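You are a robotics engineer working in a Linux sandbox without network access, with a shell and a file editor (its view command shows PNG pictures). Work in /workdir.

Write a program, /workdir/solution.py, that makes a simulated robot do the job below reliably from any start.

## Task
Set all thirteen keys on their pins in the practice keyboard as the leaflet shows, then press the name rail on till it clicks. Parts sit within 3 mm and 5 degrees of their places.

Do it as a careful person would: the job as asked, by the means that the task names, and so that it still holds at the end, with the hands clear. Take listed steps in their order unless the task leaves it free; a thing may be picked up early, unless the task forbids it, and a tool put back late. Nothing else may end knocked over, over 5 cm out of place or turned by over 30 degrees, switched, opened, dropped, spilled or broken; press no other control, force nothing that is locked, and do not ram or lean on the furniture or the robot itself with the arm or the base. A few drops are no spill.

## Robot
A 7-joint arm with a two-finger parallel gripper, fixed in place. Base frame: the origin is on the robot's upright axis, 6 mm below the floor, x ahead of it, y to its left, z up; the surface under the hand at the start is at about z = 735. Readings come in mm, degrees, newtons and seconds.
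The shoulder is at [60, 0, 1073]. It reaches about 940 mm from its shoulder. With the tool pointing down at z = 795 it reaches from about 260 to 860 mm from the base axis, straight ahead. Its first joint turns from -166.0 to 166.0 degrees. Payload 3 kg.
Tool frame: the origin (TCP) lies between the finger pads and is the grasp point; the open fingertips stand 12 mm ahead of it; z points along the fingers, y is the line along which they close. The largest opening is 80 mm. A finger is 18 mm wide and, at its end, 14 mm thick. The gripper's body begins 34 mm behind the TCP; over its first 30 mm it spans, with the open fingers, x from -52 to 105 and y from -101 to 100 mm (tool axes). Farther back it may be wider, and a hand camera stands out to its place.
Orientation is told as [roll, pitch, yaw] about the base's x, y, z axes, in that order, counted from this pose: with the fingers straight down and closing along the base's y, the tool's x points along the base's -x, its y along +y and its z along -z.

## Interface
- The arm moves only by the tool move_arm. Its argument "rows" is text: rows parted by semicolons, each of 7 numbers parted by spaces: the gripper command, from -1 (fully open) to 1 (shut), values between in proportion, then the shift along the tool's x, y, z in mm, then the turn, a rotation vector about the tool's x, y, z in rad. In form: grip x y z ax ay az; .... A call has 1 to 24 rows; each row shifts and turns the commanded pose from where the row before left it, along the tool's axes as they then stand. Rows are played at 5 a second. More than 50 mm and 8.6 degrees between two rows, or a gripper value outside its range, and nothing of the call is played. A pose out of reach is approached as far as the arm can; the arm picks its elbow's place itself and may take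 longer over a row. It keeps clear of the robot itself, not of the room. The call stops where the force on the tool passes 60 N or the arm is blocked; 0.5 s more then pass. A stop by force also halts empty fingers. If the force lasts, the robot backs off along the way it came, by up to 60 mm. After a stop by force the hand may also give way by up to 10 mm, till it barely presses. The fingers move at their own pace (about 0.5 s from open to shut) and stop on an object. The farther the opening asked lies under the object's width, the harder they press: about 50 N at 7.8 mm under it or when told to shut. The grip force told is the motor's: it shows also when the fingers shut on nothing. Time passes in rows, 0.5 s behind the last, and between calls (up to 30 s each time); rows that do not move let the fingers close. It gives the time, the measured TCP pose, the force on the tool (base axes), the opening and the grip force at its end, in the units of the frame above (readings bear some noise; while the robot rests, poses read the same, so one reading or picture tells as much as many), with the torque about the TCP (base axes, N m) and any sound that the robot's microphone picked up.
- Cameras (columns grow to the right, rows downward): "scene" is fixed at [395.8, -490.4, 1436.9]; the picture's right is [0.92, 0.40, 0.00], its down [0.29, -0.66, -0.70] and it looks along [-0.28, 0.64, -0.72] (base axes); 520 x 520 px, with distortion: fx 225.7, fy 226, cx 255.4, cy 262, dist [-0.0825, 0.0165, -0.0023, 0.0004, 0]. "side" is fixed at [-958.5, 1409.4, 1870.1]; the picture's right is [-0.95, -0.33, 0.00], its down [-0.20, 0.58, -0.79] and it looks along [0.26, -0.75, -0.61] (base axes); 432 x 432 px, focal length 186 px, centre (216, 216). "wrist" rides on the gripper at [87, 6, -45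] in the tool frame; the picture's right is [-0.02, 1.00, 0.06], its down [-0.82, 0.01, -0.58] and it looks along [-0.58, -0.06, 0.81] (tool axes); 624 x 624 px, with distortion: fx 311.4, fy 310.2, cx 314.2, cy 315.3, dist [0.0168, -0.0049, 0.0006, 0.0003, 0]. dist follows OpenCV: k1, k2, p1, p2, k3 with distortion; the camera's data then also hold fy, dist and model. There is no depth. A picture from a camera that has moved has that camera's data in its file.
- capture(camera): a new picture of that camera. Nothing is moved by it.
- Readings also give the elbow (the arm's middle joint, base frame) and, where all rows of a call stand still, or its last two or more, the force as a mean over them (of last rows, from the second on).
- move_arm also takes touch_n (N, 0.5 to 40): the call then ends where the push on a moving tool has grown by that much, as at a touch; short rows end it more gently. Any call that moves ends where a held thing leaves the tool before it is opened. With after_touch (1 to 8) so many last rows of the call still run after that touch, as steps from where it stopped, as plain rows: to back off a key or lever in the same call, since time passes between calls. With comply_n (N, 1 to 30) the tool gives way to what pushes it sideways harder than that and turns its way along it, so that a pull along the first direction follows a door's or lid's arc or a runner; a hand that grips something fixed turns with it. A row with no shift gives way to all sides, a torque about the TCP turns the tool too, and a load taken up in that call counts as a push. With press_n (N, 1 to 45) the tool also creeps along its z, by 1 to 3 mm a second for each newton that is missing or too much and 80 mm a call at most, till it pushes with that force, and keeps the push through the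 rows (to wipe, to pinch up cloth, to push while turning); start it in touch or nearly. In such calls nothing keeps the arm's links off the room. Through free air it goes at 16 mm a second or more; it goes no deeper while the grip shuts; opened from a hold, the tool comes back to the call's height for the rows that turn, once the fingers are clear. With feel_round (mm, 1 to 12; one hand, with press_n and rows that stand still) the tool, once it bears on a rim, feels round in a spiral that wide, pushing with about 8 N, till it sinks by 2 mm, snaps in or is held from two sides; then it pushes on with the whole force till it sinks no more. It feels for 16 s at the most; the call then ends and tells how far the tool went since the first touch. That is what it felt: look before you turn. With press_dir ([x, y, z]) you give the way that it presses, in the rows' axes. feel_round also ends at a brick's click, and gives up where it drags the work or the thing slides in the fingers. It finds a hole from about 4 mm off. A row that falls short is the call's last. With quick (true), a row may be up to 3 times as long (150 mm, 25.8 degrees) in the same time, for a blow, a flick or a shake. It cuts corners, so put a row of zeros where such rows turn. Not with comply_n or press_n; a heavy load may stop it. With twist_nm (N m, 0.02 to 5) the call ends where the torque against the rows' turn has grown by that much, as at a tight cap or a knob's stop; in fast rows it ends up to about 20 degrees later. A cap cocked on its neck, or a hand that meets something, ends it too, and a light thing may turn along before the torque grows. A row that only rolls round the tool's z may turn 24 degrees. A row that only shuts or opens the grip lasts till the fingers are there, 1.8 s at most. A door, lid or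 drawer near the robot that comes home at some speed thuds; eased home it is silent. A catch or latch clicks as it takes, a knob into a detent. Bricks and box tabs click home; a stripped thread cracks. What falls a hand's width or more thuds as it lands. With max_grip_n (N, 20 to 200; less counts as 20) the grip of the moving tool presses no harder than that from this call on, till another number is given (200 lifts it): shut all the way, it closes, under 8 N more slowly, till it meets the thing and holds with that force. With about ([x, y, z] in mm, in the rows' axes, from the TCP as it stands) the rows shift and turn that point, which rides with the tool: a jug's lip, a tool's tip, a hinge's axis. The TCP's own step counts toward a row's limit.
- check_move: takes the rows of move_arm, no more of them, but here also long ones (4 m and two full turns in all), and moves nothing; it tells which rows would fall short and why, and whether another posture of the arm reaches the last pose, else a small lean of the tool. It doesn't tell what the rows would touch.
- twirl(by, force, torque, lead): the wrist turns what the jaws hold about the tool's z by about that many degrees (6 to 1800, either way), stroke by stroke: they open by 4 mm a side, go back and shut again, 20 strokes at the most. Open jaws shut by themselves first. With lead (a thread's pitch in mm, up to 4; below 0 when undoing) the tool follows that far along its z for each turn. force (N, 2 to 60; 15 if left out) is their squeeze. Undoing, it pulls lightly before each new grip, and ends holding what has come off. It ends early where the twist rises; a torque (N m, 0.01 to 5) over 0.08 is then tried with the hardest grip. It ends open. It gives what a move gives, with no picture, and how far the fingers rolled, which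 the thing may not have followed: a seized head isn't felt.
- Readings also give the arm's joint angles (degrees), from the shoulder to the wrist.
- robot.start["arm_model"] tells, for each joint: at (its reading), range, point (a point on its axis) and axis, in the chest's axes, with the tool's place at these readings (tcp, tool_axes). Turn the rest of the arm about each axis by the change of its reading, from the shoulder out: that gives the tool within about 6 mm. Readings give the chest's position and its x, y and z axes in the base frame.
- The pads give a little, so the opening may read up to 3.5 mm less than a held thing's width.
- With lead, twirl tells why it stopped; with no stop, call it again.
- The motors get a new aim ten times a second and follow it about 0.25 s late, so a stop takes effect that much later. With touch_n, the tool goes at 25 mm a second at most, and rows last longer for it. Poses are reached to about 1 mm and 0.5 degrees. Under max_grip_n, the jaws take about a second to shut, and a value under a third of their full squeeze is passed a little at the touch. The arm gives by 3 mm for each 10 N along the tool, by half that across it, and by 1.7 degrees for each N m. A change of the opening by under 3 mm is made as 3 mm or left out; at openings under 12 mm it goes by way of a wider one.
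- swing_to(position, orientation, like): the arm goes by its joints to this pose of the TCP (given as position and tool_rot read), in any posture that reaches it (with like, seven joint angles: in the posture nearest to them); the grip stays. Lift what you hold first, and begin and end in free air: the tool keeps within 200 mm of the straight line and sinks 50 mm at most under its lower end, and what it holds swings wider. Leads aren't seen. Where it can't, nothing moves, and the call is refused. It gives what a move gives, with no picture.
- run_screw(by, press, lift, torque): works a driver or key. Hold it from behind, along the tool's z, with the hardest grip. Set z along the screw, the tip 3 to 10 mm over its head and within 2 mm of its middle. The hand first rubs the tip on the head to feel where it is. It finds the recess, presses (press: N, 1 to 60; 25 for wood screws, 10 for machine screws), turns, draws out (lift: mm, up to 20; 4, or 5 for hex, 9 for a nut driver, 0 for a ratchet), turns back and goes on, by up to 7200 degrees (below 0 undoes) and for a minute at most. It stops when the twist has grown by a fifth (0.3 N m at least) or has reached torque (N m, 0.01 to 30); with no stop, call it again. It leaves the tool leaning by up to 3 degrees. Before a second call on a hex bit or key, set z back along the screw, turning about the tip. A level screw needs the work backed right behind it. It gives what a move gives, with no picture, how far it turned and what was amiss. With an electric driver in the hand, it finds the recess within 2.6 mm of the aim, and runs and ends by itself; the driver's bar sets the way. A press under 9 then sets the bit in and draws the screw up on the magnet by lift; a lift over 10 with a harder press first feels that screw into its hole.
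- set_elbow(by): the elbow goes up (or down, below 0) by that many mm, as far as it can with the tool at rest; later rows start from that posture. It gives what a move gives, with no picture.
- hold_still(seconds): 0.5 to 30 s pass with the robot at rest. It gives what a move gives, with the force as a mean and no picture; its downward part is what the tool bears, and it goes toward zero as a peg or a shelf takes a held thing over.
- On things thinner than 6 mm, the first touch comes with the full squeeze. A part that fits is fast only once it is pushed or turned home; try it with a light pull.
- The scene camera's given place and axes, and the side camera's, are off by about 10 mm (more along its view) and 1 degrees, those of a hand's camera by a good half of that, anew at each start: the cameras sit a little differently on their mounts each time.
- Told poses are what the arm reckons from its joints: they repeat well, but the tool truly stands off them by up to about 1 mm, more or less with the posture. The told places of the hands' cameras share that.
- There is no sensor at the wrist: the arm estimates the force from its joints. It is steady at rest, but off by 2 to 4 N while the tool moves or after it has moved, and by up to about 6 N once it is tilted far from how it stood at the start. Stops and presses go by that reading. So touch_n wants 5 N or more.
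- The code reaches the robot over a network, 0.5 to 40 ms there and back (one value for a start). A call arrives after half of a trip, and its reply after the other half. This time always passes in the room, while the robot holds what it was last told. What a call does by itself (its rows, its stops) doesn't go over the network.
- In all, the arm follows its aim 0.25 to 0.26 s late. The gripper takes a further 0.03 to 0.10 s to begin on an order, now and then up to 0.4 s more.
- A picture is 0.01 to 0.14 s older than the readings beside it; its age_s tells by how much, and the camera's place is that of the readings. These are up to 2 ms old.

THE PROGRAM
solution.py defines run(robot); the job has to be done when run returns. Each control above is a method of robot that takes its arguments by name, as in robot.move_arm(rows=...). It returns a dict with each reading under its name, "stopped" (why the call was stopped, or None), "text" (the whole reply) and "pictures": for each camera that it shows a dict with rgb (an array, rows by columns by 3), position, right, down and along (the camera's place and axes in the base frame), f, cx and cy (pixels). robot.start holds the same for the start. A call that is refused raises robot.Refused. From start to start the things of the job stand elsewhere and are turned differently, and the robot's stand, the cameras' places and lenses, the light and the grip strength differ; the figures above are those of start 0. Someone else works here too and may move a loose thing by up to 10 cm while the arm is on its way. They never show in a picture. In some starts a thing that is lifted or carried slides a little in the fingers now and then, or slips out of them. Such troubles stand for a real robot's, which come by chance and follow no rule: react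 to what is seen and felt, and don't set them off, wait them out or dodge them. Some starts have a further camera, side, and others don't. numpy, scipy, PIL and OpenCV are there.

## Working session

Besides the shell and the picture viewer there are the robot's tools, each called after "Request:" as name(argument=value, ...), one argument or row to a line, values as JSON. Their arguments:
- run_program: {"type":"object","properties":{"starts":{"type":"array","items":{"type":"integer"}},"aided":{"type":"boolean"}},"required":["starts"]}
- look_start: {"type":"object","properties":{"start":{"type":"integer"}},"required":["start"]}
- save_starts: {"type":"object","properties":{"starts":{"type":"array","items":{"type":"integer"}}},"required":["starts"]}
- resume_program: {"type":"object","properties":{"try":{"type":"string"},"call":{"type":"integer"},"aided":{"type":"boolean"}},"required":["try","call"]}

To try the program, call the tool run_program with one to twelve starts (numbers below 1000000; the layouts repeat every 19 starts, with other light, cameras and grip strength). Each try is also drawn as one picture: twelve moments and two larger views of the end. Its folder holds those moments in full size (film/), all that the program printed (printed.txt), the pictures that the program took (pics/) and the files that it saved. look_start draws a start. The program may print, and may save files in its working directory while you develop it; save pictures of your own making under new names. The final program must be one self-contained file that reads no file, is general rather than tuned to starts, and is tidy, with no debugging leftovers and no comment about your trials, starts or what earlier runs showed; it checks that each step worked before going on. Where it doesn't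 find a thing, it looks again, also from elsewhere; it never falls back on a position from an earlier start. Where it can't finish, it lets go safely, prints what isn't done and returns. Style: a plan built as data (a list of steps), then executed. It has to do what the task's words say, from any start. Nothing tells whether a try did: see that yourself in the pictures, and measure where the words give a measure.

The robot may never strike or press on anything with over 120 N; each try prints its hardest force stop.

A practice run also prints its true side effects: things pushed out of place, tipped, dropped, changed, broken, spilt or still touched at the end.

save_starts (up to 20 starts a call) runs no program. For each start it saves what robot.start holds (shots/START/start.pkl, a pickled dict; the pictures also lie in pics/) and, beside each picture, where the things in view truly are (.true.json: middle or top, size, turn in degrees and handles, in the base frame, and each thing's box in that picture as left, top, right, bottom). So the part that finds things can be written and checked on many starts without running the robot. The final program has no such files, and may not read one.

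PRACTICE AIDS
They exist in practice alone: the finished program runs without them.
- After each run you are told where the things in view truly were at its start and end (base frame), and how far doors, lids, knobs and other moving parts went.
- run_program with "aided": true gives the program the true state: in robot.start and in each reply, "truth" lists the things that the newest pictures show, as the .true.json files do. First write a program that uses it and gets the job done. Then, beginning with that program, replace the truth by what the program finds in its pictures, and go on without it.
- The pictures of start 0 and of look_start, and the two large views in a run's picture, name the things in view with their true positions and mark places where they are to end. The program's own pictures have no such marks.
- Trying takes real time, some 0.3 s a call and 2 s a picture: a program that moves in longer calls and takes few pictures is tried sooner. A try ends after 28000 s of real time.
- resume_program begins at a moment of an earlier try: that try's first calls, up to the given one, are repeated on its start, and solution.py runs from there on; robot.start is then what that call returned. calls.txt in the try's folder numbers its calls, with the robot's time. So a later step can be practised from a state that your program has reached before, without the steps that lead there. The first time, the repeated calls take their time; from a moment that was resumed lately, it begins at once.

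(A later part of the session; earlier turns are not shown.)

```bash
cd /workdir && cat src/a_geo.py src/b_kit.py src/c_view.py
```

```text
"""Assembles the practice keyboard: thirteen keys on their pins, then the name rail.

Every thing is a model made of boxes, which is fitted to the edges in the wrist
camera's pictures. Lengths are in mm, angles in degrees, poses are 4x4 matrices.
"""
import collections
import functools
import itertools

import cv2
import numpy as np
from scipy.optimize import least_squares, linear_sum_assignment
from scipy.spatial.transform import Rotation

UP = np.array([0.0, 0.0, 1.0])


# ---------------------------------------------------------------- poses

def pose(axes=np.eye(3), place=(0, 0, 0)):
    T = np.eye(4)
    T[:3, :3], T[:3, 3] = axes, place
    return T


def shift(x=0.0, y=0.0, z=0.0):
    return pose(place=(x, y, z))


def turn(x=0.0, y=0.0, z=0.0):
    """The pose turned by this rotation vector."""
    return pose(cv2.Rodrigues(np.radians([x, y, z]))[0])


def twist(v):
    return shift(*v[:3]) @ turn(*v[3:6])


def twist_of(T):
    return np.r_[T[:3, 3], Rotation.from_matrix(T[:3, :3]).as_rotvec(degrees=True)]


def inverse(T):
    return pose(T[:3, :3].T, -T[:3, 3] @ T[:3, :3])


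def apply(T, points):
    return np.asarray(points) @ T[:3, :3].T + T[:3, 3]


def unit(v):
    return v / (np.linalg.norm(v, axis=-1, keepdims=True) + 1e-12)


def heading(v):
    return float(np.degrees(np.arctan2(v[1], v[0])))


def wrap(angle):
    return (angle + 180.0) % 360.0 - 180.0


def angle_between(a, b):
    return float(np.degrees(np.arccos(np.clip(unit(a) @ unit(b), -1, 1))))


def raised(T, height):
    return shift(z=height) @ T


def spaced(low, high, step):
    """The middles of equal pieces, none longer than step, of a span."""
    count = max(1, int(np.ceil((high - low) / step)))
    return low + (np.arange(count) + 0.5) * (high - low) / count


def lattice(*axes):
    return np.stack(np.meshgrid(*axes, indexing="ij"), -1).reshape(-1, len(axes))


# ---------------------------------------------------------------- shapes

class Shape:
    """Painted boxes (paint, x0, x1, y0, y1, z0, z1) with level discs (paint, x, y, z, radius)."""

    def __init__(self, boxes, discs=(), scale=1.0):
        self.paints = [box[0] for box in boxes]
        spans = scale * np.array([box[1:] for box in boxes], float).reshape(-1, 3, 2)
        self.low, self.high = spans.min(2), spans.max(2)
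        self.discs = [(paint, scale * np.array(at), scale * r) for paint, *at, r in discs]
        self.corners = np.concatenate([lattice(*span) for span in spans])
        self.least, self.most = self.low.min(0), self.high.max(0)
        self.size = self.most - self.least
        self._edges = {}

    def paint_at(self, points):
        """A number for the paint of the box round each point, -1 in the air."""
        inside = ((points[:, None] > self.low) & (points[:, None] < self.high)).all(2)
        numbers = np.array([self.paints.index(paint) for paint in self.paints])
        return np.where(inside.any(1), numbers[inside.argmax(1)], -1)

    def edges(self, step):
        """Points along all that shows as an edge: places, directions and the edge's number."""
        if step not in self._edges:
            runs = [run for box, paint in enumerate(self.paints) if paint != "peg"
                    for run in self._box_edges(box, step)]
            for _, middle, radius in self.discs:
                a = spaced(0, 2 * np.pi, min(step / radius / 2, 0.8))
                out = np.c_[np.cos(a), np.sin(a), 0 * a]
                runs.append((middle + radius * out, np.cross(UP, out)))
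            places, ways = (np.concatenate(column) for column in zip(*runs))
            numbers = np.repeat(np.arange(len(runs)), [len(run[0]) for run in runs])
            self._edges[step] = places, ways, numbers
        return self._edges[step]

    def _box_edges(self, box, step):
        low, high = self.low[box], self.high[box]
        for axis, i, j in itertools.product(range(3), (0, 1), (0, 1)):
            way, u, v = np.roll(np.eye(3), -axis, 0)
            along = spaced(low[axis], high[axis], min(step, (high - low)[axis] / 2.9))
            places = np.outer(along, way) + u * (low, high)[i] + v * (low, high)[j]
            around = np.array([self.paint_at(places + 0.05 * (a * u + b * v))
                               for a in (-1, 1) for b in (-1, 1)])
            filled = (around >= 0).sum(0)
            mixed = np.where(around >= 0, around, 99).min(0) != around.max(0)
            shows = (filled % 2 == 1) | ((filled == 2) & mixed)
            if self.paints[box] == "cap":  # a cap flares towards its foot; the box is its top face
                shows &= places[:, 2] == high[2]
            if (high - low)[axis] > 4 and shows.any():
                yield places[shows], np.tile(way, (shows.sum(), 1))

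    def distance(self, points):
        """How far each point is from the shape, below 0 inside it."""
        out = np.maximum(self.low - points[:, None], points[:, None] - self.high)
        return (np.linalg.norm(np.maximum(out, 0), axis=2) + np.minimum(out.max(2), 0)).min(1)

    def hides(self, eye, points, grown):
        """Which points the shape, grown by so much, hides from the eye."""
        ray = points - eye
        ray = np.where(np.abs(ray) < 1e-6, 1e-6, ray).T[:, None]
        a = (self.low - grown - eye).T[:, :, None] / ray
        b = (self.high + grown - eye).T[:, :, None] / ray
        enters, leaves = np.minimum(a, b).max(0), np.maximum(a, b).min(0)
        return ((enters < leaves) & (enters < 1) & (leaves > 0)).any(0)


class Body:
    """A named shape at a pose."""

    def __init__(self, name, shape, T):
        self.name, self.shape, self.T = name, shape, T

    def at(self, T):
        return Body(self.name, self.shape, T)

    @property
    def place(self):
        return self.T[:3, 3]

    @property
    def corners(self):
        return apply(self.T, self.shape.corners)

    def core(self, count=12):
        """Points strung through the inside of each box."""
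        return apply(self.T, np.linspace(self.shape.low + 5, self.shape.high - 5, count).reshape(-1, 3))

    def distance(self, points):
        return self.shape.distance(apply(inverse(self.T), points))

    def hides(self, eye, points, grown=-0.05):
        back = inverse(self.T)
        return self.shape.hides(apply(back, eye), apply(back, points), grown)


# ---------------------------------------------------------------- the kit, at a key pitch of 23.5

PITCH = 23.5
NATURALS = ["C", "D", "E", "F", "G", "A", "B", "high C"]
SHARPS = ["C sharp", "D sharp", "F sharp", "G sharp", "A sharp"]
HEAD_X = (np.arange(8) - 3.5) * PITCH
TAIL_X = [-86.82, -58.75, -30.68, -16.89, 10.04, 36.96, 63.89, 82.25]
TAIL_WIDTH = [13.37] * 3 + [12.23] * 4 + [22.5]
SHARP_X = [-72.78, -44.72, -3.43, 23.5, 50.43]
DOT_ROW_Y, DOT_ROW_Z = -128.5, 32.2
DOT_COLOURS = np.array([(215, 45, 60), (235, 150, 45), (235, 215, 50), (65, 175, 80),
                        (60, 200, 195), (45, 105, 210), (150, 75, 205), (215, 45, 60)], float)
CHEEK_X, CHEEK_TOP = 105.0, 55.0
BOARD_THICKNESS = 9.0


def frame_shape(scale):
    boxes = [("case", -115, 115, -138, 138, 0, 12),
             ("case", -115, -95, -138, 138, 12, 55), ("case", 95, 115, -138, 138, 12, 55),
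             ("case", -95, 95, -138, -119.3, 12, 32), ("case", -95, 95, 127.3, 138, 12, 55),
             ("felt", -95, 95, -110, -32.2, 12, 23.9), ("floor", -95, 95, -32.2, 105.7, 12, 20.8),
             ("felt", -95, 95, 105.7, 122, 12, 30)]
    for x, y in [(x, -1) for x in TAIL_X] + [(x, 32) for x in SHARP_X]:
        boxes.append(("red", x - 5.05, x + 5.05, y - 5.05, y + 5.05, 20.8, 29.5))
    boxes += [("peg", x - 4, x + 4, 39, 47, 55, 70) for x in (-105, 105)]
    return Shape(boxes, [("dot", x, DOT_ROW_Y, DOT_ROW_Z, 7.03) for x in HEAD_X], scale)


def natural_shape(number, scale):
    middle = TAIL_X[number] - HEAD_X[number]
    left, right = middle - TAIL_WIDTH[number] / 2, middle + TAIL_WIDTH[number] / 2
    boxes = [("ivory", -11.25, 11.25, -120, -70, -11, 11), ("ivory", left, right, -70, 28, -11, 11),
             ("wood", left, right, 28, 120, -11, 11)]
    return Shape(boxes, [("dot", 0, -103.9, 11.2, 8.8), ("lead", middle, 108, 11.2, 3.9)], scale)


def sharp_shape(scale):
    boxes = [("brown", -6, 6, -94, 94, -17, 5), ("cap", -5.25, 5.25, -90, -0.3, 5, 16.9)]
    return Shape(boxes, [("lead", 0, 82, 5.2, 3.9)], scale)


def part_shapes(scale):
    """All parts have their length along y and their top towards z; the rail's name faces x."""
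    shapes = {name: natural_shape(number, scale) for number, name in enumerate(NATURALS)}
    shapes["sharp"] = sharp_shape(scale)
    shapes["rail"] = Shape([("mahogany", -11, 11, -115, 115, -14, 14)], scale=scale)
    return shapes


def seat_of(place, scale):
    """The pose in the frame of the part that belongs at this place."""
    if place in NATURALS:
        return shift(*scale * np.array([HEAD_X[NATURALS.index(place)], 4, 41]))
    if place in SHARPS:
        return shift(*scale * np.array([SHARP_X[SHARPS.index(place)], 30, 47]))
    return shift(0, 43 * scale, 69 * scale) @ turn(z=-90)


# ---------------------------------------------------------------- the hand

FINGERTIP = 12.0
POINTING_DOWN = turn(y=180)


@functools.lru_cache(None)
def hand_shape(opening, camera=None):
    """The palm and the fingers; given the camera's place, also the camera and the wrist."""
    boxes = [("palm", -25, 25, -104, 104, -50, -32), ("palm", -34, 34, -105, 105, -125, -50)]
    for side in (-1, 1):
        for half, inner, outer, near, far in ((9, 0, 14.5, -5, FINGERTIP), (9.5, 7, 19, -10, -5),
                                              (10, 10, 23, -15, -10), (11, 2, 27, -34, -15)):
            boxes.append(("finger", -half, half, side * (opening / 2 + inner),
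                          side * (opening / 2 + outer), near, far))
    if camera:
        x, y, z = camera
        boxes += [("camera", 34, x + 24, y - 33, y + 33, -125, max(z + 10, -32)),
                  ("plug", -55, -34, -27, 27, -125, -56), ("wrist", -55, 55, -55, 55, -290, -125)]
    return Shape(boxes)


# ---------------------------------------------------------------- pictures

def read_image(image, pixels):
    """The image's values at pixel places, given in an array of any shape."""
    flat = pixels.reshape(-1, 2).astype(np.float32)
    rows = np.resize(flat, (len(flat) // 256 + 1, 256, 2))
    values = cv2.remap(image, rows, None, cv2.INTER_LINEAR, borderMode=cv2.BORDER_REPLICATE)
    return values.reshape(-1, 3)[:len(flat)].reshape(*pixels.shape[:-1], 3)


class Mount:
    """How a camera truly sits against its told pose."""

    def __init__(self):
        self.error = np.eye(4)


class View:
    """A picture with its camera. covers are the bodies at the hand that block the view."""

    def __init__(self, picture, mount, tool=None, covers=()):
        axes = np.c_[picture["right"], picture["down"], picture["along"]]
        self.told = pose(Rotation.from_matrix(axes).as_matrix(), picture["position"])
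        self.mount, self.tool, self.covers = mount, tool, list(covers)
        self.focal = np.array([picture["f"], picture.get("fy", picture["f"])], float)
        self.centre = np.array([picture["cx"], picture["cy"]], float) - 0.5
        self.lens = np.array(picture.get("dist", np.zeros(5)), float)
        self.image = np.asarray(picture["rgb"], np.float32)

    @property
    def T(self):
        return self.told @ self.mount.error

    @property
    def eye(self):
        return self.T[:3, 3]

    def project(self, points):
        local = apply(inverse(self.T), points)
        depth = np.maximum(local[..., 2], 1e-3)
        x, y = np.clip(local[..., 0] / depth, -2, 2), np.clip(local[..., 1] / depth, -2, 2)
        k1, k2, p1, p2, k3 = self.lens[:5]
        r = np.minimum(x * x + y * y, 4)
        gain = 1 + r * (k1 + r * (k2 + r * k3))
        bent = np.stack([x * gain + 2 * p1 * x * y + p2 * (r + 2 * x * x),
                         y * gain + 2 * p2 * x * y + p1 * (r + 2 * y * y)], -1)
        return bent * self.focal + self.centre

    def rays(self, pixels):
        bent = (np.reshape(pixels, (-1, 1, 2)) - self.centre) / self.focal
        flat = cv2.undistortPoints(bent, np.eye(3), self.lens)[:, 0]
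        return unit(np.c_[flat, np.ones(len(flat))]) @ self.T[:3, :3].T

    def frames(self, pixels, border=4):
        return ((pixels > border) & (pixels < np.array(self.image.shape[1::-1]) - 1 - border)).all(-1)

    def sees(self, points, bodies=()):
        """Which points lie in the picture, hidden neither by the hand nor by these bodies."""
        seen, eye = self.frames(self.project(points)), self.eye
        for body in self.covers:
            seen[seen] = ~body.hides(eye, points[seen], grown=1.5)
        for body in bodies:
            seen[seen] = ~body.hides(eye, points[seen])
        return seen

    def colours(self, points):
        return read_image(self.image, self.project(points))

    def edge_normals(self, places, ways):
        pixels = self.project(places)
        along = unit(self.project(places + 0.5 * ways) - pixels)
        return pixels, along[..., ::-1] * [-1, 1]

    def nearest_edges(self, pixels, normals, reach):
        """For each pixel the way along its normal to a clear edge, and how clear that is (0 to 1)."""
        steps = np.arange(-np.ceil(reach.max()) - 2, np.ceil(reach.max()) + 2.1, 0.5)
        line = pixels[:, None] + steps[:, None] * normals[:, None]
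        side = (normals[:, ::-1] * [-1, 1])[:, None]
        profile = sum(read_image(self.image, line + k * side) for k in (-2, -1, 0, 1, 2)) / 5
        slope = profile[:, 4:] + profile[:, 3:-1] - profile[:, 1:-3] - profile[:, :-4]
        slope, steps = np.linalg.norm(slope, axis=2), steps[3:-3]
        before, peak, after = slope[:, :-2], slope[:, 1:-1], slope[:, 2:]
        contrast = peak / (30 + np.linalg.norm(profile[:, 3:-3], axis=2))
        clear = contrast ** 2 / (contrast ** 2 + 0.2 ** 2) * ((peak >= before) & (peak > after))
        near = np.maximum(1 - (steps / (reach[:, None] + 0.5)) ** 2, 0)
        pick = np.arange(len(pixels)), (clear * contrast ** 0.3 * near ** 2).argmax(1)
        fine = 0.25 * (after - before)[pick] / np.maximum((2 * peak - before - after)[pick], 1e-6)
        return steps[pick[1]] + np.clip(fine, -0.25, 0.25), clear[pick] * (near[pick] > 0)
```

```bash
cd /workdir && cat src/d_fit.py src/e_find.py
```

```text
# ---------------------------------------------------------------- fitting bodies to pictures

FREE = (10, 10, 10, 10, 10, 10)


def edge_matches(body, views, others, reach, step):
    """For the body's visible edge points: pixels per unit of its twist, pixels to go, clearness."""
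    places, ways, _ = body.shape.edges(step)
    places, ways = apply(body.T, places), ways @ body.T[:3, :3].T
    found = [(np.zeros((0, 6)), np.zeros(0), np.zeros(0))]
    for view in views:
        seen = view.sees(places, [body, *others])
        if seen.any():
            points = places[seen]
            pixels, normals = view.edge_normals(points, ways[seen])
            nudged = view.project(points + 0.1 * body.T[:3, :3].T[:, None])
            gain = 10 * ((nudged - pixels) * normals).sum(2).T
            lever = np.radians(np.cross(apply(inverse(body.T), points), gain))
            span = np.clip(reach * np.linalg.norm(gain, axis=1), 1.5, 30)
            found.append((np.c_[gain, lever], *view.nearest_edges(pixels, normals, span)))
    return [np.concatenate(column) for column in zip(*found)]


def fit(body, views, others=(), reaches=(4, 3, 2, 1.5, 1), doubt=FREE, step=5):
    """Moves the body onto the pictures' edges; doubt is how unsure its pose is, as a twist.

    Gives the moved body and the share of its visible edges that the pictures confirm.
    """
    first, firmness, share = body.T, 1 / np.square(doubt, dtype=float), 0.0
    for reach in reaches:
        rates, gaps, clear = edge_matches(body, views, others, reach, step)
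        if len(gaps) < 12:
            return body, 0.0
        slack = np.maximum(0.4 * reach * np.linalg.norm(rates[:, :3], axis=1), 0.5)
        pull, change = firmness * twist_of(inverse(body.T) @ first), np.zeros(6)
        for _ in range(4):
            weights = 0.3 * clear / (1 + ((gaps - rates @ change) / slack) ** 2) / slack ** 2
            change = np.linalg.solve(rates.T @ (weights[:, None] * rates) + np.diag(firmness),
                                     rates.T @ (weights * gaps) + pull)
        body = body.at(body.T @ twist(change))
        share = float(np.mean(clear * (np.abs(gaps - rates @ change) < 2 * slack)))
    return body, share


def hues(colours):
    """Colours as two numbers that do not depend on the brightness."""
    logs = np.log(np.asarray(colours, float) + 25)
    return logs @ np.array([[0.707, 0.408], [-0.707, 0.408], [0.0, -0.816]])


def find_frame(view, shape, level, fitted=()):
    """Finds the frame by its row of coloured dots, which lies at about this level.

    fitted are the parts in it, with poses in the frame. Gives the frame, or None.
    """
    dots = np.array([middle for _, middle, _ in shape.discs])
    pitch, grid = dots[1, 0] - dots[0, 0], np.arange(-640, 640, 2.0)
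    plane = np.c_[lattice(grid, grid) + view.eye[:2], np.full(len(grid) ** 2, level)]
    pixels = view.project(plane)
    flat = (read_image(view.image, pixels) * view.frames(pixels)[:, None]).reshape(len(grid), -1, 3)
    tint = flat - 0.7 * flat.mean(2, keepdims=True)
    blob = np.linalg.norm(cv2.GaussianBlur(tint, None, 2) - cv2.GaussianBlur(tint, None, 4), axis=2)
    peaks = np.flatnonzero((blob == cv2.dilate(blob, np.ones((7, 7)))) & (blob > 3))
    spots = plane[peaks[np.argsort(-blob.flat[peaks])[:400]]]
    apart = np.linalg.norm(spots[:, None] - spots, axis=2) / (4 * pitch)
    i, j = np.nonzero((apart > 0.82) & (apart < 1.2))
    if len(i) == 0:
        return None
    strides = np.tile((spots[j] - spots[i]) / 4, (4, 1))
    middles = np.tile(spots[i], (4, 1)) + strides * np.repeat([0.5, 1.5, 2.5, 3.5], len(i))[:, None]
    ring = np.array([[4.5, 0, 0], [-4.5, 0, 0], [0, 4.5, 0], [0, -4.5, 0]])
    rows = middles[:, None] + strides[:, None] * (np.arange(8) - 3.5)[:, None]
    seen, wanted = hues(view.colours(rows[:, :, None] + ring).mean(2)), hues(DOT_COLOURS)
    seen, wanted = (seen - seen.mean(1, keepdims=True)).reshape(-1, 16), (wanted - wanted.mean(0)).ravel()
    likeness = seen @ unit(wanted) / np.hypot(np.linalg.norm(seen, axis=1), 0.3)
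    best, best_share = None, 0.42
    for k in np.argsort(-likeness)[:8]:
        if likeness[k] > 0.6 and best_share < 0.55:
            middle = view.eye + (middles[k] - view.eye) * pitch / np.linalg.norm(strides[k])
            T = pose(place=middle) @ turn(z=heading(strides[k])) @ shift(*-dots.mean(0))
            frame, share = fit(Body("frame", shape, T), [view], [part.at(T @ part.T) for part in fitted],
                               (6, 5, 4, 3, 2, 1.5, 1, 1), (10, 10, 10, 1, 1, 5))
            if share > best_share:
                best, best_share = frame, share
    return best


def solve_mount(views, frames):
    """From the unscaled frame as found in each view: the mount's error, the frame's pose, its
    scale, and by how much each view disagrees."""
    marks = lattice([-80, 80], [-120, 40], [30])
    seen = [apply(inverse(view.T) @ frame.T, marks) for view, frame in zip(views, frames)]

    def misses(x):
        wanted = apply(frames[0].T @ twist(x[6:12]), x[12] * marks)
        return np.array([apply(view.told @ twist(x[:6]), x[12] * points) - wanted
                         for view, points in zip(views, seen)])

    x = least_squares(lambda x: np.r_[misses(x).ravel(), 0.05 * x[:3], 0.5 * x[3:6]],
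                      np.r_[np.zeros(12), 1.0], loss="soft_l1", f_scale=0.5).x
    return twist(x[:6]), frames[0].T @ twist(x[6:12]), x[12], np.linalg.norm(misses(x), axis=2).mean(1)


# ---------------------------------------------------------------- finding loose parts

CELL = np.array([1.5, 2.0, 2.0])
SURE = 0.42
LIGHT_PAINTS = ("ivory", "wood")
POSTURES = [turn(z=flip) @ turn(y=roll) for flip in (0, 180) for roll in (0, 90, 180, -90)]


def kind_of(name):
    return "natural" if name in NATURALS else name


class Sighting:
    """A view without the known bodies, and the long straight edges that are left in it."""

    def __init__(self, view, known):
        self.view, size = view, view.image.shape[1::-1]
        grid = lattice(*(np.arange(1.5, count, 4) for count in size))
        clear = view.sees(view.eye + 2000 * view.rays(grid), known).reshape(-1, (size[1] + 2) // 4).T
        clear = cv2.erode(cv2.resize(clear.astype(np.uint8), size), np.ones((7, 7))) > 0
        self.matrix = np.r_[np.c_[np.diag(view.focal), view.centre], [[0, 0, 1]]]
        self.image = cv2.undistort(np.where(clear[..., None], view.image, np.float32("nan")), self.matrix, view.lens)
        logs = (105 * np.log(1 + view.image / 25)).astype(np.uint8)
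        found = [cv2.createLineSegmentDetector().detect(logs[:, :, channel].copy())[0] for channel in (0, 1)]
        ends = np.concatenate([np.zeros((1, 1, 4))] + [f for f in found if f is not None]).reshape(-1, 2, 2)
        column, row = np.clip(ends.mean(1), 0, np.subtract(size, 1)).astype(int).T
        keep = (np.linalg.norm(ends[:, 0] - ends[:, 1], axis=1) > 0.11 * view.focal[0]) & clear[row, column]
        self.rays = view.rays(ends).reshape(-1, 2, 3)[keep]
        self.normals, self.middles = unit(np.cross(self.rays[:, 0], self.rays[:, 1])), unit(self.rays.sum(1))

    def confirms(self, lines):
        """Which lines in space, each given by its two ends, lie on one of the edges."""
        ends = unit(lines - self.view.eye)
        on = (np.abs(ends @ self.normals.T) < 0.005).all(1)
        within = unit(ends.sum(1)) @ self.middles.T > (self.middles * self.rays[:, 0]).sum(1)
        return (on & within).any(1)

    def layers(self, origin, counts):
        """The colours that the picture gives to a block of cells, by z, y and x."""
        P = self.matrix @ (inverse(self.view.T) @ origin)[:3] * [*CELL, 1]
        return np.array([cv2.warpPerspective(self.image, np.c_[P[:, :2], P[:, 3] + k * P[:, 2]], tuple(counts[:2]),
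                                             flags=cv2.INTER_LINEAR | cv2.WARP_INVERSE_MAP, borderValue=(np.nan,) * 3)
                         for k in range(counts[2])])


def lines_in_space(sightings, level):
    """Straight edges near the table that several views agree on, the surest first, each with an eye."""
    found = []
    for own in sightings:
        lines, sources = [np.zeros((0, 2, 3))], [np.zeros(0, int)]
        for other in sightings:
            depths = (other.normals @ (other.view.eye - own.view.eye)) / (own.rays @ other.normals.T + 1e-9)
            heights = own.view.eye[2] + depths * own.rays[:, :, 2:] - level
            i, j = np.nonzero(((heights > -4) & (heights < 110) & (depths > 0) & (depths < 560)).all(1)
                              & (np.abs(own.normals @ other.normals.T) < 0.985))
            lines.append(own.view.eye + depths[i, :, j][..., None] * own.rays[i])
            sources.append(i)
        lines, sources = np.concatenate(lines), np.concatenate(sources)
        lengths = np.linalg.norm(lines[:, 1] - lines[:, 0], axis=1)
        slopes = np.abs(lines[:, 1, 2] - lines[:, 0, 2]) / lengths
        keep = (lengths > 40) & (lengths < 255) & (slopes < 0.5)
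        lines, sources, lengths, slopes = lines[keep], sources[keep], lengths[keep], slopes[keep]
        votes = sum(other.confirms(lines) for other in sightings)
        worth = (votes + lengths / 150 - np.minimum(20 * slopes, 1)
                 - np.minimum(np.abs(lines[:, :, 2].mean(1) - level - 22) / 25, 1))
        for source in np.unique(sources[votes > 1]):
            best = np.where((sources == source) & (votes > 1), worth, -9).argmax()
            found.append((worth[best], lines[best], own.view.eye))
    return [entry[1:] for entry in sorted(found, key=lambda entry: -entry[0])]


def evidence(sightings, origin, counts, grey):
    """For each cell of a block, how much it looks like an edge along y, an edge along x, and light."""
    total, seen = 0, 0
    for sighting in sightings:
        colours = sighting.layers(origin, counts)
        bright = colours @ np.float32([1 / 3] * 3)
        marks = []
        for axis in (2, 1):
            change = np.roll(colours, 1, axis) - np.roll(colours, -1, axis)
            contrast = (change * change) @ np.float32([1, 1, 1]) / (17 + bright) ** 2
            marks.append(contrast / (contrast + 0.06))
        marks = np.array([*marks, np.tanh(3 * np.log((bright + 1) / np.float32(grey)))])
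        valid = np.isfinite(marks)
        total, seen = total + np.where(valid, marks, 0), seen + valid.astype(np.float32)
    return total / np.maximum(seen, 2)


@functools.lru_cache(None)
def stencil(shape, posture):
    """What the shape, lying so, asks of a block's evidence: rows of (mark, z, y, x), and weights."""
    body = Body("", shape, POSTURES[posture])
    places, ways, _ = shape.edges(12)
    places, ways = apply(body.T, places), np.abs(ways @ body.T[:3, :3].T)
    upper = (body.distance(places + UP) > 0.5) & ~body.hides(1000 * UP, places + UP) & (ways[:, 2] < 0.1)
    places, crosswise = places[upper], (ways[upper, 0] > ways[upper, 1]).astype(int)
    weights = np.array([0.55, 0.45])[crosswise] / np.bincount(crosswise)[crosswise]
    faces, lightness = upper_faces(body, 40)
    cells = np.round((np.r_[places, faces] - body.corners.min(0)) / CELL).astype(int)
    return (np.c_[np.r_[crosswise, np.full(len(faces), 2)], cells[:, ::-1]],
            np.r_[weights, 0.15 * lightness / len(faces)])


def upper_faces(body, step):
    """Points along the middle of the faces that lie uppermost, with 1 for light paint, -1 for dark."""
    up = np.argmax(np.abs(body.T[2, :3]) * [1, 0, 1])
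    points, lightness = [], []
    for paint, low, high in zip(body.shape.paints, body.shape.low, body.shape.high):
        for y in spaced(max(low[1], body.shape.least[1] + 28), min(high[1], body.shape.most[1] - 20), step):
            point = np.array([low[0] + high[0], 2 * y, low[2] + high[2]]) / 2
            point[up] = high[up] if body.T[2, up] > 0 else low[up]
            points.append(point)
            lightness.append(1 if paint in LIGHT_PAINTS else -1)
    return apply(body.T, points), np.array(lightness)


def guesses_along(line, sightings, shapes, grey):
    """The ways for a part to have this line as an edge, each with a score, the likeliest first."""
    along, length = unit(line[1] - line[0]), np.linalg.norm(line[1] - line[0])
    across = unit(np.cross(along, UP))
    half = np.ceil([42, 256 - length / 2, 42] / CELL).astype(int)
    origin = pose(np.c_[across, along, np.cross(across, along)], line.mean(0)) @ shift(*-half * CELL)
    counts, play = 2 * half - [0, 0, 5], np.round([4, 10 - length / 2, 5] / CELL).astype(int)
    marks, guesses = evidence(sightings, origin, counts, grey), []
    for (name, shape), posture in itertools.product(shapes.items(), range(len(POSTURES))):
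        cells, weights = stencil(shape, posture)
        size = cells[:, :0:-1].max(0)
        first = np.maximum(half - size - play, 0)
        wide, long, high = np.minimum(half + play + 1, counts - size) - first
        if long > 0 and (name != "rail" or posture < 2):
            scores = sum(np.float32(weight) * marks[mark, z:z + high, y:y + long, x:x + wide]
                         for (mark, z, y, x), weight in zip(cells + [0, *first[::-1]], weights))
            corner = CELL * (first + np.unravel_index(scores.argmax(), scores.shape)[::-1])
            lying = Body(name, shape, POSTURES[posture])
            guesses.append((scores.max(), lying.at(origin @ shift(*corner - lying.corners.min(0)) @ lying.T)))
    return sorted(guesses, key=lambda guess: -guess[0])


def judge(body, views, others):
    """How surely, from 0 to 1, the pictures show the body, and how much of them it explains."""
    places, ways, _ = body.shape.edges(4)
    long = np.abs(ways[:, 1]) > 0.999
    places, ways = apply(body.T, places), ways @ body.T[:3, :3].T
    hits, looks = np.zeros(len(places)), np.zeros(len(places))
    for view in views:
        seen = view.sees(places, [body, *others])
        if seen.any():
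            slack = np.maximum(0.5 * view.focal[0] / np.linalg.norm(places[seen] - view.eye, axis=1), 1)
            gaps, clear = view.nearest_edges(*view.edge_normals(places[seen], ways[seen]), 2 * slack)
            hits[seen] += clear * np.exp(-0.5 * (gaps / slack) ** 2)
            looks[seen] += 1
    shares = [hits[group].sum() / (looks[group].sum() + 0.1 * group.sum()) for group in (long, ~long)]
    return float(np.sqrt(np.prod(shares))), float((hits - 0.25 * looks) @ np.where(long, 1, 3))


def find_parts(sightings, known, shapes, wanted, level, grey):
    """Looks for loose parts of the wanted kinds; grey lies between the light paints and the dark.

    Naturals come back under the name of a key of like outline.
    """
    views, wanted = [sighting.view for sighting in sightings], list(wanted)
    found, tried = [], []
    for line, eye in lines_in_space(sightings, level):
        middle = line.mean(0)
        if not wanted or len(tried) > 20 + 6 * len(views):
            break
        if any(part.hides(eye, np.array([2 * middle - eye]), grown=5)[0] for part in found):
            continue
        if any(body.distance(line).max() < 3 for body in known):
            continue
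        if any(np.abs(np.cross(line - old[0], unit(old[1] - old[0]))).max() < 8
               and np.linalg.norm(middle - old.mean(0)) < 60 for old in tried):
            continue
        tried.append(line)
        outlines = {name: shapes[name] for name in ("C", "D", "E", "high C", "sharp", "rail")}
        near = nearest_views(views, middle)
        guesses = guesses_along(line, [s for s in sightings if s.view in near], outlines, grey)
        guesses = [part for score, part in guesses[:7] if score > max(0.6, guesses[0][0] - 0.12)]
        fits = [fit(part, near, known + found, (3, 2, 1.5, 1), (3, 3, 3, 2, 8, 2))[0] for part in guesses
                if part.corners[:, 2].min() > level - BOARD_THICKNESS - 5]
        verdicts = [(*judge(part, near, known + found), part) for part in fits]
        if verdicts:
            sureness, _, part = max(verdicts, key=lambda verdict: verdict[1])
            if sureness > SURE and kind_of(part.name) in wanted and not overlaps(part, known + found):
                wanted.remove(kind_of(part.name))
                found.append(part)
    return found


def overlaps(part, others):
    return any(other.distance(part.core()).min() < 0 for other in others)


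def nearest_views(views, place, count=6):
    return sorted((view for view in views if view.frames(view.project(place), -60)),
                  key=lambda view: np.linalg.norm(view.eye - place))[:count]


def name_costs(key, views, others, shapes):
    """How badly each natural's outline and dot colour suit this key."""
    views = nearest_views(views, key.place)
    explained = np.array([judge(fit(Body(name, shapes[name], key.T), views, others, (2, 1), (2,) * 6)[0],
                                views, others)[1] for name in NATURALS])
    costs = 5 * (1 - explained / max(explained.max(), 1))
    _, middle, radius = key.shape.discs[0]
    ring = [middle + 0.72 * radius * turn(z=angle)[:3, 0] for angle in range(0, 360, 30)]
    points = apply(key.T, [middle + [0, 2.3 * radius, 0], *ring])
    tints = [hues(view.colours(points)) for view in views
             if view.sees(points, others).all() and unit(view.eye - points[0]) @ key.T[:3, 2] > 0.25]
    if tints:
        tint = np.median([tint[1:] - tint[0] for tint in tints], axis=(0, 1))
        costs += np.minimum([angle_between(tint, hue) / 40 for hue in hues(DOT_COLOURS)], 2)
    return costs


def rail_uprightness(rail, views, others):
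    """Above 0 where the name stands above the rail's middle and the holes are on its underside."""
    half, votes = rail.shape.most, 0.0
    for view, side in itertools.product(views, (-1, 1)):
        towards = unit(view.eye - rail.place) @ rail.T[:3, :3]
        weights = np.maximum(side * towards - 0.25, 0) * 300 / np.linalg.norm(view.eye - rail.place)
        heights = np.linspace(-0.65, 0.65, 27)
        name = apply(rail.T, half * lattice([1.01 * side], np.linspace(-0.5, 0.5, 60), heights))
        if weights[0] > 0 and view.sees(name, others).all():
            profile = np.log(view.colours(name)[:, 1] + 25).reshape(60, -1).mean(0)
            votes += weights[0] * 2 * np.mean(profile * np.sign(heights))
        spots = apply(rail.T, half * lattice([0], [-0.913, 0.913, -0.83, 0.83], [1.01 * side]))
        if weights[2] > 0 and view.sees(spots, others).all():
            logs = np.log(view.colours(spots).mean(1) + 25)
            votes -= weights[2] * side * (np.mean(logs[2:] - logs[:2]) - 0.08)
    return votes
```

```bash
cd /workdir && cat src/g_arm.py src/h_eye.py src/i_scene.py
```

```text
# ---------------------------------------------------------------- the arm

PLAY = np.array([0.8, 0.8, 0.5, 0.3, 0.3, 0.3])  # how far the tool wanders in the slack of the joints


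class Setback(Exception):
    """A step did not go as planned."""


class Arm:
    """Moves the tool by poses in the base frame."""

    def __init__(self, robot):
        self.robot, self.state, self.model = robot, robot.start, robot.start["arm_model"]
        self.chest = np.array(self.state["chest position"], float)
        self.shoulder = self.chest + self.model["point"][0]
        self.aim, self.asked = self.pose, 80.0

    @property
    def pose(self):
        axes = Rotation.from_euler("xyz", self.state["tool_rot"], degrees=True).as_matrix()
        return pose(axes, self.state["position"]) @ POINTING_DOWN

    @property
    def opening(self):
        return float(self.state["opening"])

    @property
    def force(self):
        return np.array(self.state.get("mean force", self.state["force"]), float)

    def to_polar(self, T):
        """A pose as bearing, radius and height round the first joint, spin, and two of lean."""
        out = T[:3, 3] - self.shoulder
        axes = (turn(z=-heading(out)) @ T)[:3, :3]
        lean = unit(np.cross(-UP, axes[:, 2])) * angle_between(-UP, axes[:, 2])
        spin = wrap(heading(-turn(*-lean)[:3, :3] @ axes[:, 0]) - 45) + 45
        return np.array([heading(out), np.hypot(*out[:2]), T[2, 3], spin, *lean[:2]])

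    def from_polar(self, polar):
        bearing, radius, height, spin, *lean = polar
        return (shift(*self.shoulder[:2], height) @ turn(z=bearing) @ shift(radius)
                @ turn(*lean) @ turn(z=spin) @ POINTING_DOWN)

    def stretch(self, T):
        """About how far the wrist is from the shoulder at this pose."""
        flange = apply(T, [0, 0, -207]) - self.shoulder
        side = unit(np.cross(UP, flange))
        return float(np.linalg.norm(flange + 88 * unit(np.cross(side, T[:3, 2]))))

    def eased(self, T, spare=0):
        """This pose, moved towards or away from the robot till it is in reach with so much to spare."""
        bearing, radius, *rest = self.to_polar(T)
        radius = max(radius, 130 + 207 * T[:3, 2] @ turn(z=bearing)[:3, 0])
        for _ in range(25):
            T = self.from_polar([bearing, radius, *rest])
            stretch = self.stretch(T)
            excess = stretch - np.clip(stretch, 200 + spare, 713 - spare)
            if abs(excess) < 0.5:
                break
            radius -= excess
        return T

    def _forward(self, joints):
        T, points, axes = pose(place=self.chest), [], []
        for angle, at, point, axis in zip(joints, *(self.model[key] for key in ("at", "point", "axis"))):
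            points.append(apply(T, point))
            axes.append(T[:3, :3] @ axis)
            R = turn(*(angle - at) * np.array(axis))[:3, :3]
            T = T @ pose(R, point - R @ point)
        T = T @ pose(np.transpose(self.model["tool_axes"]), self.model["tcp"])
        return T, np.r_[np.radians(np.cross(axes, T[:3, 3] - points)).T, 4 * np.transpose(axes)]

    def posture(self, T):
        """Joint angles, elbow up and clear of the joints' ends, that reach this pose, or None."""
        bearing, _, _, spin, _, _ = self.to_polar(T)
        if not (195 < self.stretch(T) < 714 and -112 < spin < 203):
            return None
        low, high = np.transpose(self.model["range"]) + np.outer([1, -1], [5, 5, 120, 2, 50, 6, 5])
        joints = np.array([bearing, 20, 0, 120, 0, 40, -spin])
        for count in range(40):
            now, rates = self._forward(joints)
            miss = np.r_[T[:3, 3] - now[:3, 3], 4 * twist_of(T @ inverse(now))[3:]]
            if np.linalg.norm(miss) < 1:
                return joints
            ease = np.array([1, 1, 0.05 if count < 12 else 1, 1, 1, 1, 1])[:, None] * rates.T
            change = ease @ np.linalg.solve(rates @ ease + 0.05 * np.eye(6), miss)
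            joints = np.clip(joints + change * min(1, 25 / np.abs(change).max()), low, high)
        return None

    def reaches(self, *poses):
        return all(self.posture(T) is not None for T in poses)

    def play(self, poses, rest=0, **options):
        """Goes through the poses, one a row. Gives False where the arm stopped before the last."""
        poses = list(poses)
        poses += [poses[-1] if poses else self.aim] * rest
        for first in range(0, len(poses), 24):
            rows = []
            for T in poses[first:first + 24]:
                change = twist_of(inverse(self.aim) @ T)
                row = [1 - self.asked / 40, *change[:3], *np.radians(change[3:])]
                rows.append(" ".join(f"{value:.5f}" for value in row))
                self.aim = T
            self.state = self.robot.move_arm(rows="; ".join(rows), **options)
            if self.state["stopped"] or "out of reach" in self.state["text"]:
                self.aim = self.pose
                return False
        return True

    @staticmethod
    def steps(path, pace):
        """Cuts a path, a pose for each number from 0 to 1, into rows of at most this length."""
        count = 1
        while True:
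            poses = [path(k / count) for k in range(count + 1)]
            changes = np.array([twist_of(inverse(a) @ b) for a, b in zip(poses, poses[1:])])
            excess = max(np.linalg.norm(changes[:, :3], axis=1).max() / pace,
                         np.linalg.norm(changes[:, 3:], axis=1).max() / 8)
            if excess <= 1:
                return poses[1:] if excess > 1e-4 else []
            if count > 400:
                raise Setback("no smooth way to a pose")
            count = max(count + 1, int(count * excess))

    def straight(self, start, goal, pace=40):
        change = twist_of(inverse(start) @ goal)
        return self.steps(lambda share: start @ twist(share * change), pace)

    def crossing(self, start, goal, pace=45):
        """Rows that turn the tool the way that its last joint allows, drawing it in while it turns."""
        a, b = self.to_polar(start), self.to_polar(goal)

        def path(share):
            polar = a + share * (b - a)
            out = (start + share * (goal - start))[:3, 3] - self.shoulder
            polar[:2] = heading(out), np.hypot(*out[:2]) - np.sin(np.pi * share) * min(abs(b[3] - a[3]), 120) / 2
            return self.eased(self.from_polar(polar))

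        return self.steps(path, pace)

    def go(self, rows, rest=1):
        """Plays rows through free air, and learns from where the tool comes to rest."""
        if not self.play(rows, rest):
            raise Setback(f"the arm stopped: {self.state['stopped'] or 'out of reach'}")
        miss = twist_of(inverse(self.aim) @ self.pose)
        self.aim = self.aim @ twist(miss - 0.7 * np.clip(miss, -PLAY, PLAY))

    def slide(self, goal, pace=40, rest=1):
        self.go(self.straight(self.aim, goal, pace), rest)

    def travel(self, goal, height, pace=45):
        """Rises to this height, goes over to above the goal and sinks onto it."""
        start, end = (self.eased(raised(T, max(height - T[2, 3], 0))) for T in (self.aim, goal))
        self.go(self.straight(self.aim, start, pace) + self.crossing(start, end, pace))
        self.straighten_elbow()
        self.slide(goal, pace)

    def feel(self, *goals, pace=4, touch=6):
        """Creeps through these poses. Gives False where it touched something before the last."""
        rows = [row for a, b in zip([self.aim, *goals], goals) for row in self.straight(a, b, pace)]
        return self.play(rows, rest=1, touch_n=touch)

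    def set_opening(self, opening):
        self.asked = float(np.clip(opening, 0, 80))
        self.play([], rest=1)

    def straighten_elbow(self):
        """Brings the elbow back up, bit by bit, where it has wandered sideways."""
        now, wanted = np.array(self.state["joint angles"]), self.posture(self.aim)
        if wanted is None or abs(wanted[2] - now[2]) < 10:
            return
        angles = Rotation.from_matrix((self.aim @ POINTING_DOWN)[:3, :3]).as_euler("xyz", degrees=True)
        for like in np.linspace(now, wanted, 2 + int(np.abs(wanted - now).max() / 30))[1:]:
            try:
                self.state = self.robot.swing_to(position=self.aim[:3, 3].tolist(),
                                                 orientation=angles.tolist(), like=like.tolist())
            except self.robot.Refused:
                break
            if self.state["stopped"]:
                self.aim = self.pose
                raise Setback(f"the arm stopped: {self.state['stopped']}")
        self.go([])


# ---------------------------------------------------------------- the wrist camera

TABLE_GUESS = 735.0
CALIBRATION_VIEWS = [  # the camera's place in the frame, the way it faces, the tool's pitch and roll
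    ((0, -175, 230), 90, 0, 0), ((130, -130, 220), 140, 0, 0), ((160, -20, 230), 185, 0, 0),
    ((70, 60, 260), 240, 10, 0), ((0, -50, 260), 90, 30, 0), ((-130, -130, 220), 40, 0, 0),
    ((-130, -30, 250), 0, 10, 0), ((-70, -150, 250), 90, 5, 20), ((70, -150, 250), 90, 5, -20),
    ((0, -250, 190), 90, -18, 0)]


class Eye:
    """Takes pictures with the wrist camera, from where they are wanted."""

    def __init__(self, arm):
        self.arm, self.mount = arm, Mount()
        picture = arm.robot.start["pictures"]["wrist"]
        self.told = inverse(arm.pose) @ View(picture, self.mount).told

    @property
    def on_tool(self):
        return self.told @ self.mount.error

    def shoot(self):
        view = View(self.arm.robot.capture(camera="wrist")["pictures"]["wrist"], self.mount)
        view.tool = view.told @ inverse(self.told)
        view.covers = [Body("hand", hand_shape(self.arm.opening), view.tool)]
        return view

    def tool_pose(self, place, facing, pitch, roll=0.0):
        """The tool's pose that has the camera at this place, or as near to it as is in easy reach."""
        T = turn(z=facing) @ turn(x=roll) @ turn(y=pitch) @ POINTING_DOWN
        return self.arm.eased(pose(place=place - apply(T, self.on_tool[:3, 3])) @ T, 20)

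    def shoot_from(self, T, height):
        self.arm.travel(T, height)
        return self.shoot()

    def look(self, place, target, height):
        """A picture of the target from about this place, with little turning of the hand."""
        spin, options = self.arm.to_polar(self.arm.aim)[3], []
        for facing, pitch in itertools.product(range(0, 360, 15), (0, 12, 24)):
            T = self.tool_pose(place, facing, pitch)
            camera = T @ self.on_tool
            aside = angle_between(camera[:3, :3] @ [0, -0.15, 1], target - camera[:3, 3])
            cost = (max(aside, 10) + 0.3 * pitch + 0.3 * np.linalg.norm(camera[:3, 3] - place)
                    + 0.1 * abs(self.arm.to_polar(T)[3] - spin))
            options.append((cost, T))
        for _, T in sorted(options, key=lambda option: option[0]):
            if self.arm.reaches(T):
                return self.shoot_from(T, height)
        raise Setback("no pose to look from")

    def search_frame(self, shape, level, fitted=()):
        """Looks down from high up, farther and farther round the robot, till the frame shows."""
        bearing = self.arm.to_polar(self.arm.aim)[0]
        for radius, aside in itertools.product((450, 600), (0, 35, -35, 70, -70, 110, -110)):
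            polar = [np.clip(bearing + aside, -130, 130), radius, level + 330, 0, 0, 15]
            view = self.shoot_from(self.arm.from_polar(polar), level + 250)
            frame = find_frame(view, shape, level + DOT_ROW_Z, fitted)
            if frame:
                shrink = (level - view.eye[2]) / (frame.place[2] - view.eye[2])
                place = view.eye + shrink * (frame.place - view.eye)
                return pose(place=place) @ turn(z=heading(frame.T[:, 0]))
        raise Setback("the key frame is not to be seen")

    def calibrate(self):
        """Finds how the camera truly sits from views all round the frame.

        Gives the frame's pose, the kit's scale and the views.
        """
        shape, level = frame_shape(1.0), TABLE_GUESS + BOARD_THICKNESS
        for _ in range(3):
            about, views, frames = self.search_frame(shape, level), [], []
            for place, facing, pitch, roll in CALIBRATION_VIEWS:
                T = self.tool_pose(apply(about, place), heading(about[:, 0]) + facing, pitch, roll)
                if self.arm.reaches(T):
                    view = self.shoot_from(T, level + 140)
                    frame = find_frame(view, shape, level + DOT_ROW_Z)
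                    if frame:
                        views.append(view)
                        frames.append(frame)
            if len(views) >= 6:
                error, T, scale, misses = solve_mount(views, frames)
                if (misses < 1.5).sum() >= max(6, len(views) - 1) and misses[-1] < 3:
                    self.mount.error = error
                    return T, scale, views
        raise Setback("the views of the key frame do not agree")


# ---------------------------------------------------------------- what lies where

SURVEY = [(-130, -230), (-330, -200), (-480, -60), (-340, 20), (-200, -20),
          (200, -20), (340, 20), (480, -60), (330, -200), (130, -230)]
WIDER_SURVEY = [(100, -60), (260, -90), (420, -130), (600, 0), (540, -240), (280, -330), (0, -330),
                (-280, -330), (-540, -240), (-600, 0), (-420, -130), (-260, -90), (-100, -60), (0, 30)]
ON_THE_BOARD = (4, 4, 0.5, 0.1, 0.1, 1.5)


def levelled(T):
    return pose(place=T[:3, 3]) @ turn(z=heading(T[:, 0]))


def best_fit(guesses, views, others, reaches, doubt):
    """Fits each guess to the views. Gives the one that explains most of them, and how sure that is."""
    fits = [fit(guess, views, others, reaches, doubt, 3)[0] for guess in guesses]
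    sureness, _, body = max(((*judge(body, views, others), body) for body in fits), key=lambda f: f[1])
    return body, sureness


class Bench:
    """What the robot knows of the frame, the loose parts and the fitted ones."""

    def __init__(self, eye):
        self.eye = eye
        T, self.scale, views = eye.calibrate()
        self.frame = Body("frame", frame_shape(self.scale), levelled(T))
        self.layout, self.level, self.shapes = self.frame.T, T[2, 3], part_shapes(self.scale)
        self.loose, self.fitted, self.name_costs = [], {}, {}
        floor = apply(T, self.scale * lattice([-40, 0, 40], [60, 70], [21]))
        self.grey = 1.05 * np.median(np.concatenate(
            [view.colours(floor).mean(1)[view.sees(floor, [self.frame])] for view in views]))

    @property
    def keyboard(self):
        return [self.frame] + [part.at(self.frame.T @ part.T) for part in self.fitted.values()]

    def others(self, part=None):
        return self.keyboard + [other for other in self.loose if other is not part]

    @property
    def ceiling(self):
        return max(body.corners[:, 2].max() for body in self.others())

    def seat(self, place):
        return self.frame.T @ seat_of(place, self.scale)

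    def in_frame(self, part):
        return (np.abs(apply(inverse(self.frame.T), part.core())) < self.frame.shape.most + [0, 0, 99]).all(1).any()

    def missing(self):
        """The kinds of the parts whose whereabouts are not known."""
        known = collections.Counter(kind_of(body.name) for body in self.others())
        return list((collections.Counter(natural=8, sharp=5, rail=1) - known).elements())

    def look(self, x, y, target, height=300):
        """A picture of the target from above this point of the layout."""
        place = apply(self.layout, [x, y, max(height, self.ceiling - self.level + 150)])
        return self.eye.look(place, target, self.ceiling + 90)

    def track_frame(self, view, held=()):
        """Fits the frame anew. Gives False where the view does not show it about where it was."""
        others = self.keyboard[1:] + list(held)
        frame, share = fit(self.frame, [view], others, (3, 2, 1.5, 1, 0.7, 0.7), ON_THE_BOARD)
        if share > 0.45:
            self.frame = frame.at(levelled(frame.T @ shift(z=35)) @ shift(z=-35))
        return share > 0.45

    def find_frame_again(self):
        self.frame = self.frame.at(self.eye.search_frame(self.frame.shape, self.level, self.fitted.values()))
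        x, y, _ = apply(inverse(self.layout), self.frame.place)
        if not self.track_frame(self.look(x, y - 170, self.frame.place, 240)):
            raise Setback("the key frame is not to be made out")

    def track(self, part, views):
        """Fits a loose part anew, or forgets it and gives False where the views do not show it."""
        level = np.abs(part.T[2, :3])
        doubt = np.r_[4 - 3.3 * level, 0.4 + 2 * level] if len(views) == 1 else FREE
        body = fit(part, views, self.others(part), doubt=doubt)[0]
        if judge(body, views, self.others(part))[0] < SURE:
            self.loose.remove(part)
            return False
        part.T = body.T
        return True

    def take_stock(self, views):
        """Checks the known parts against the views, and looks in them for the missing ones."""
        for part in list(self.loose):
            showing = [view for view in nearest_views(views, part.place)
                       if view.sees(part.core(), self.others(part)).mean() > 0.8]
            if len(showing) > 1:
                self.track(part, showing)
        for blanked in (self.others, list):
            if self.missing():
                sightings = [Sighting(view, blanked()) for view in views]
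                found = find_parts(sightings, self.others(), self.shapes, self.missing(), self.level, self.grey)
                self.loose += found
                self.identify(found, views)

    def identify(self, parts, views):
        """Tells which side of the rail is its top, and which natural is which."""
        for part in parts:
            if part.name == "rail" and rail_uprightness(part, views, self.others(part)) < 0:
                part.T = part.T @ turn(y=180)
            if part.name in NATURALS:
                self.name_costs[part] = name_costs(part, views, self.others(part), self.shapes)
        keys = [part for part in self.loose if part.name in NATURALS]
        free = [number for number, name in enumerate(NATURALS) if name not in self.fitted]
        if keys:
            for i, j in zip(*linear_sum_assignment([self.name_costs[key][free] for key in keys])):
                keys[i].name, keys[i].shape = NATURALS[free[j]], self.shapes[NATURALS[free[j]]]

    def survey(self, points=SURVEY):
        self.take_stock([self.look(x, y, apply(self.layout, [x, 0.4 * y, 0])) for x, y in points])

    def search_round(self, place):
        x, y, _ = apply(inverse(self.layout), place)
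        target = apply(self.layout, [x, y, 10])
        self.take_stock([self.look(x + aside, min(y + back, 40), target, 270)
                         for aside, back in ((-130, 40), (-100, -130), (0, -40), (100, -130), (130, 40))])

    def bare_board(self):
        """Gives a function that tells how far points are from anything but the bare board."""
        xs, ys = np.arange(-560, 560, 4.0), np.arange(-320, 240, 4.0)
        grid = lattice(xs, ys, [0])
        points, back = apply(self.layout, grid), inverse(self.layout)
        views = [self.look(x, -130, apply(self.layout, [x, -30, 0]), 330) for x in (-280, 280)]
        seen = np.array([view.sees(points, self.others()) for view in views])
        tints = np.array([cv2.blur(hues(view.colours(points)).reshape(len(xs), -1, 2), (3, 3)) for view in views])
        tints = tints.reshape(len(views), -1, 2)
        board = np.median(tints[seen & (np.abs(grid) < [350, 110, 1]).all(1)], axis=0)
        bare = (seen & (np.linalg.norm(tints - board, axis=2) < 0.11)).any(0).reshape(len(xs), -1)
        room = 4 * cv2.distanceTransform(np.pad(bare[1:-1, 1:-1], 1).astype(np.uint8), cv2.DIST_L2, 3)

        def room_at(places):
            i, j, _ = np.round((apply(back, places) - grid[0]) / 4).astype(int).T
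            return room[np.clip(i, 0, len(xs) - 1), np.clip(j, 0, len(ys) - 1)]

        return room_at
```

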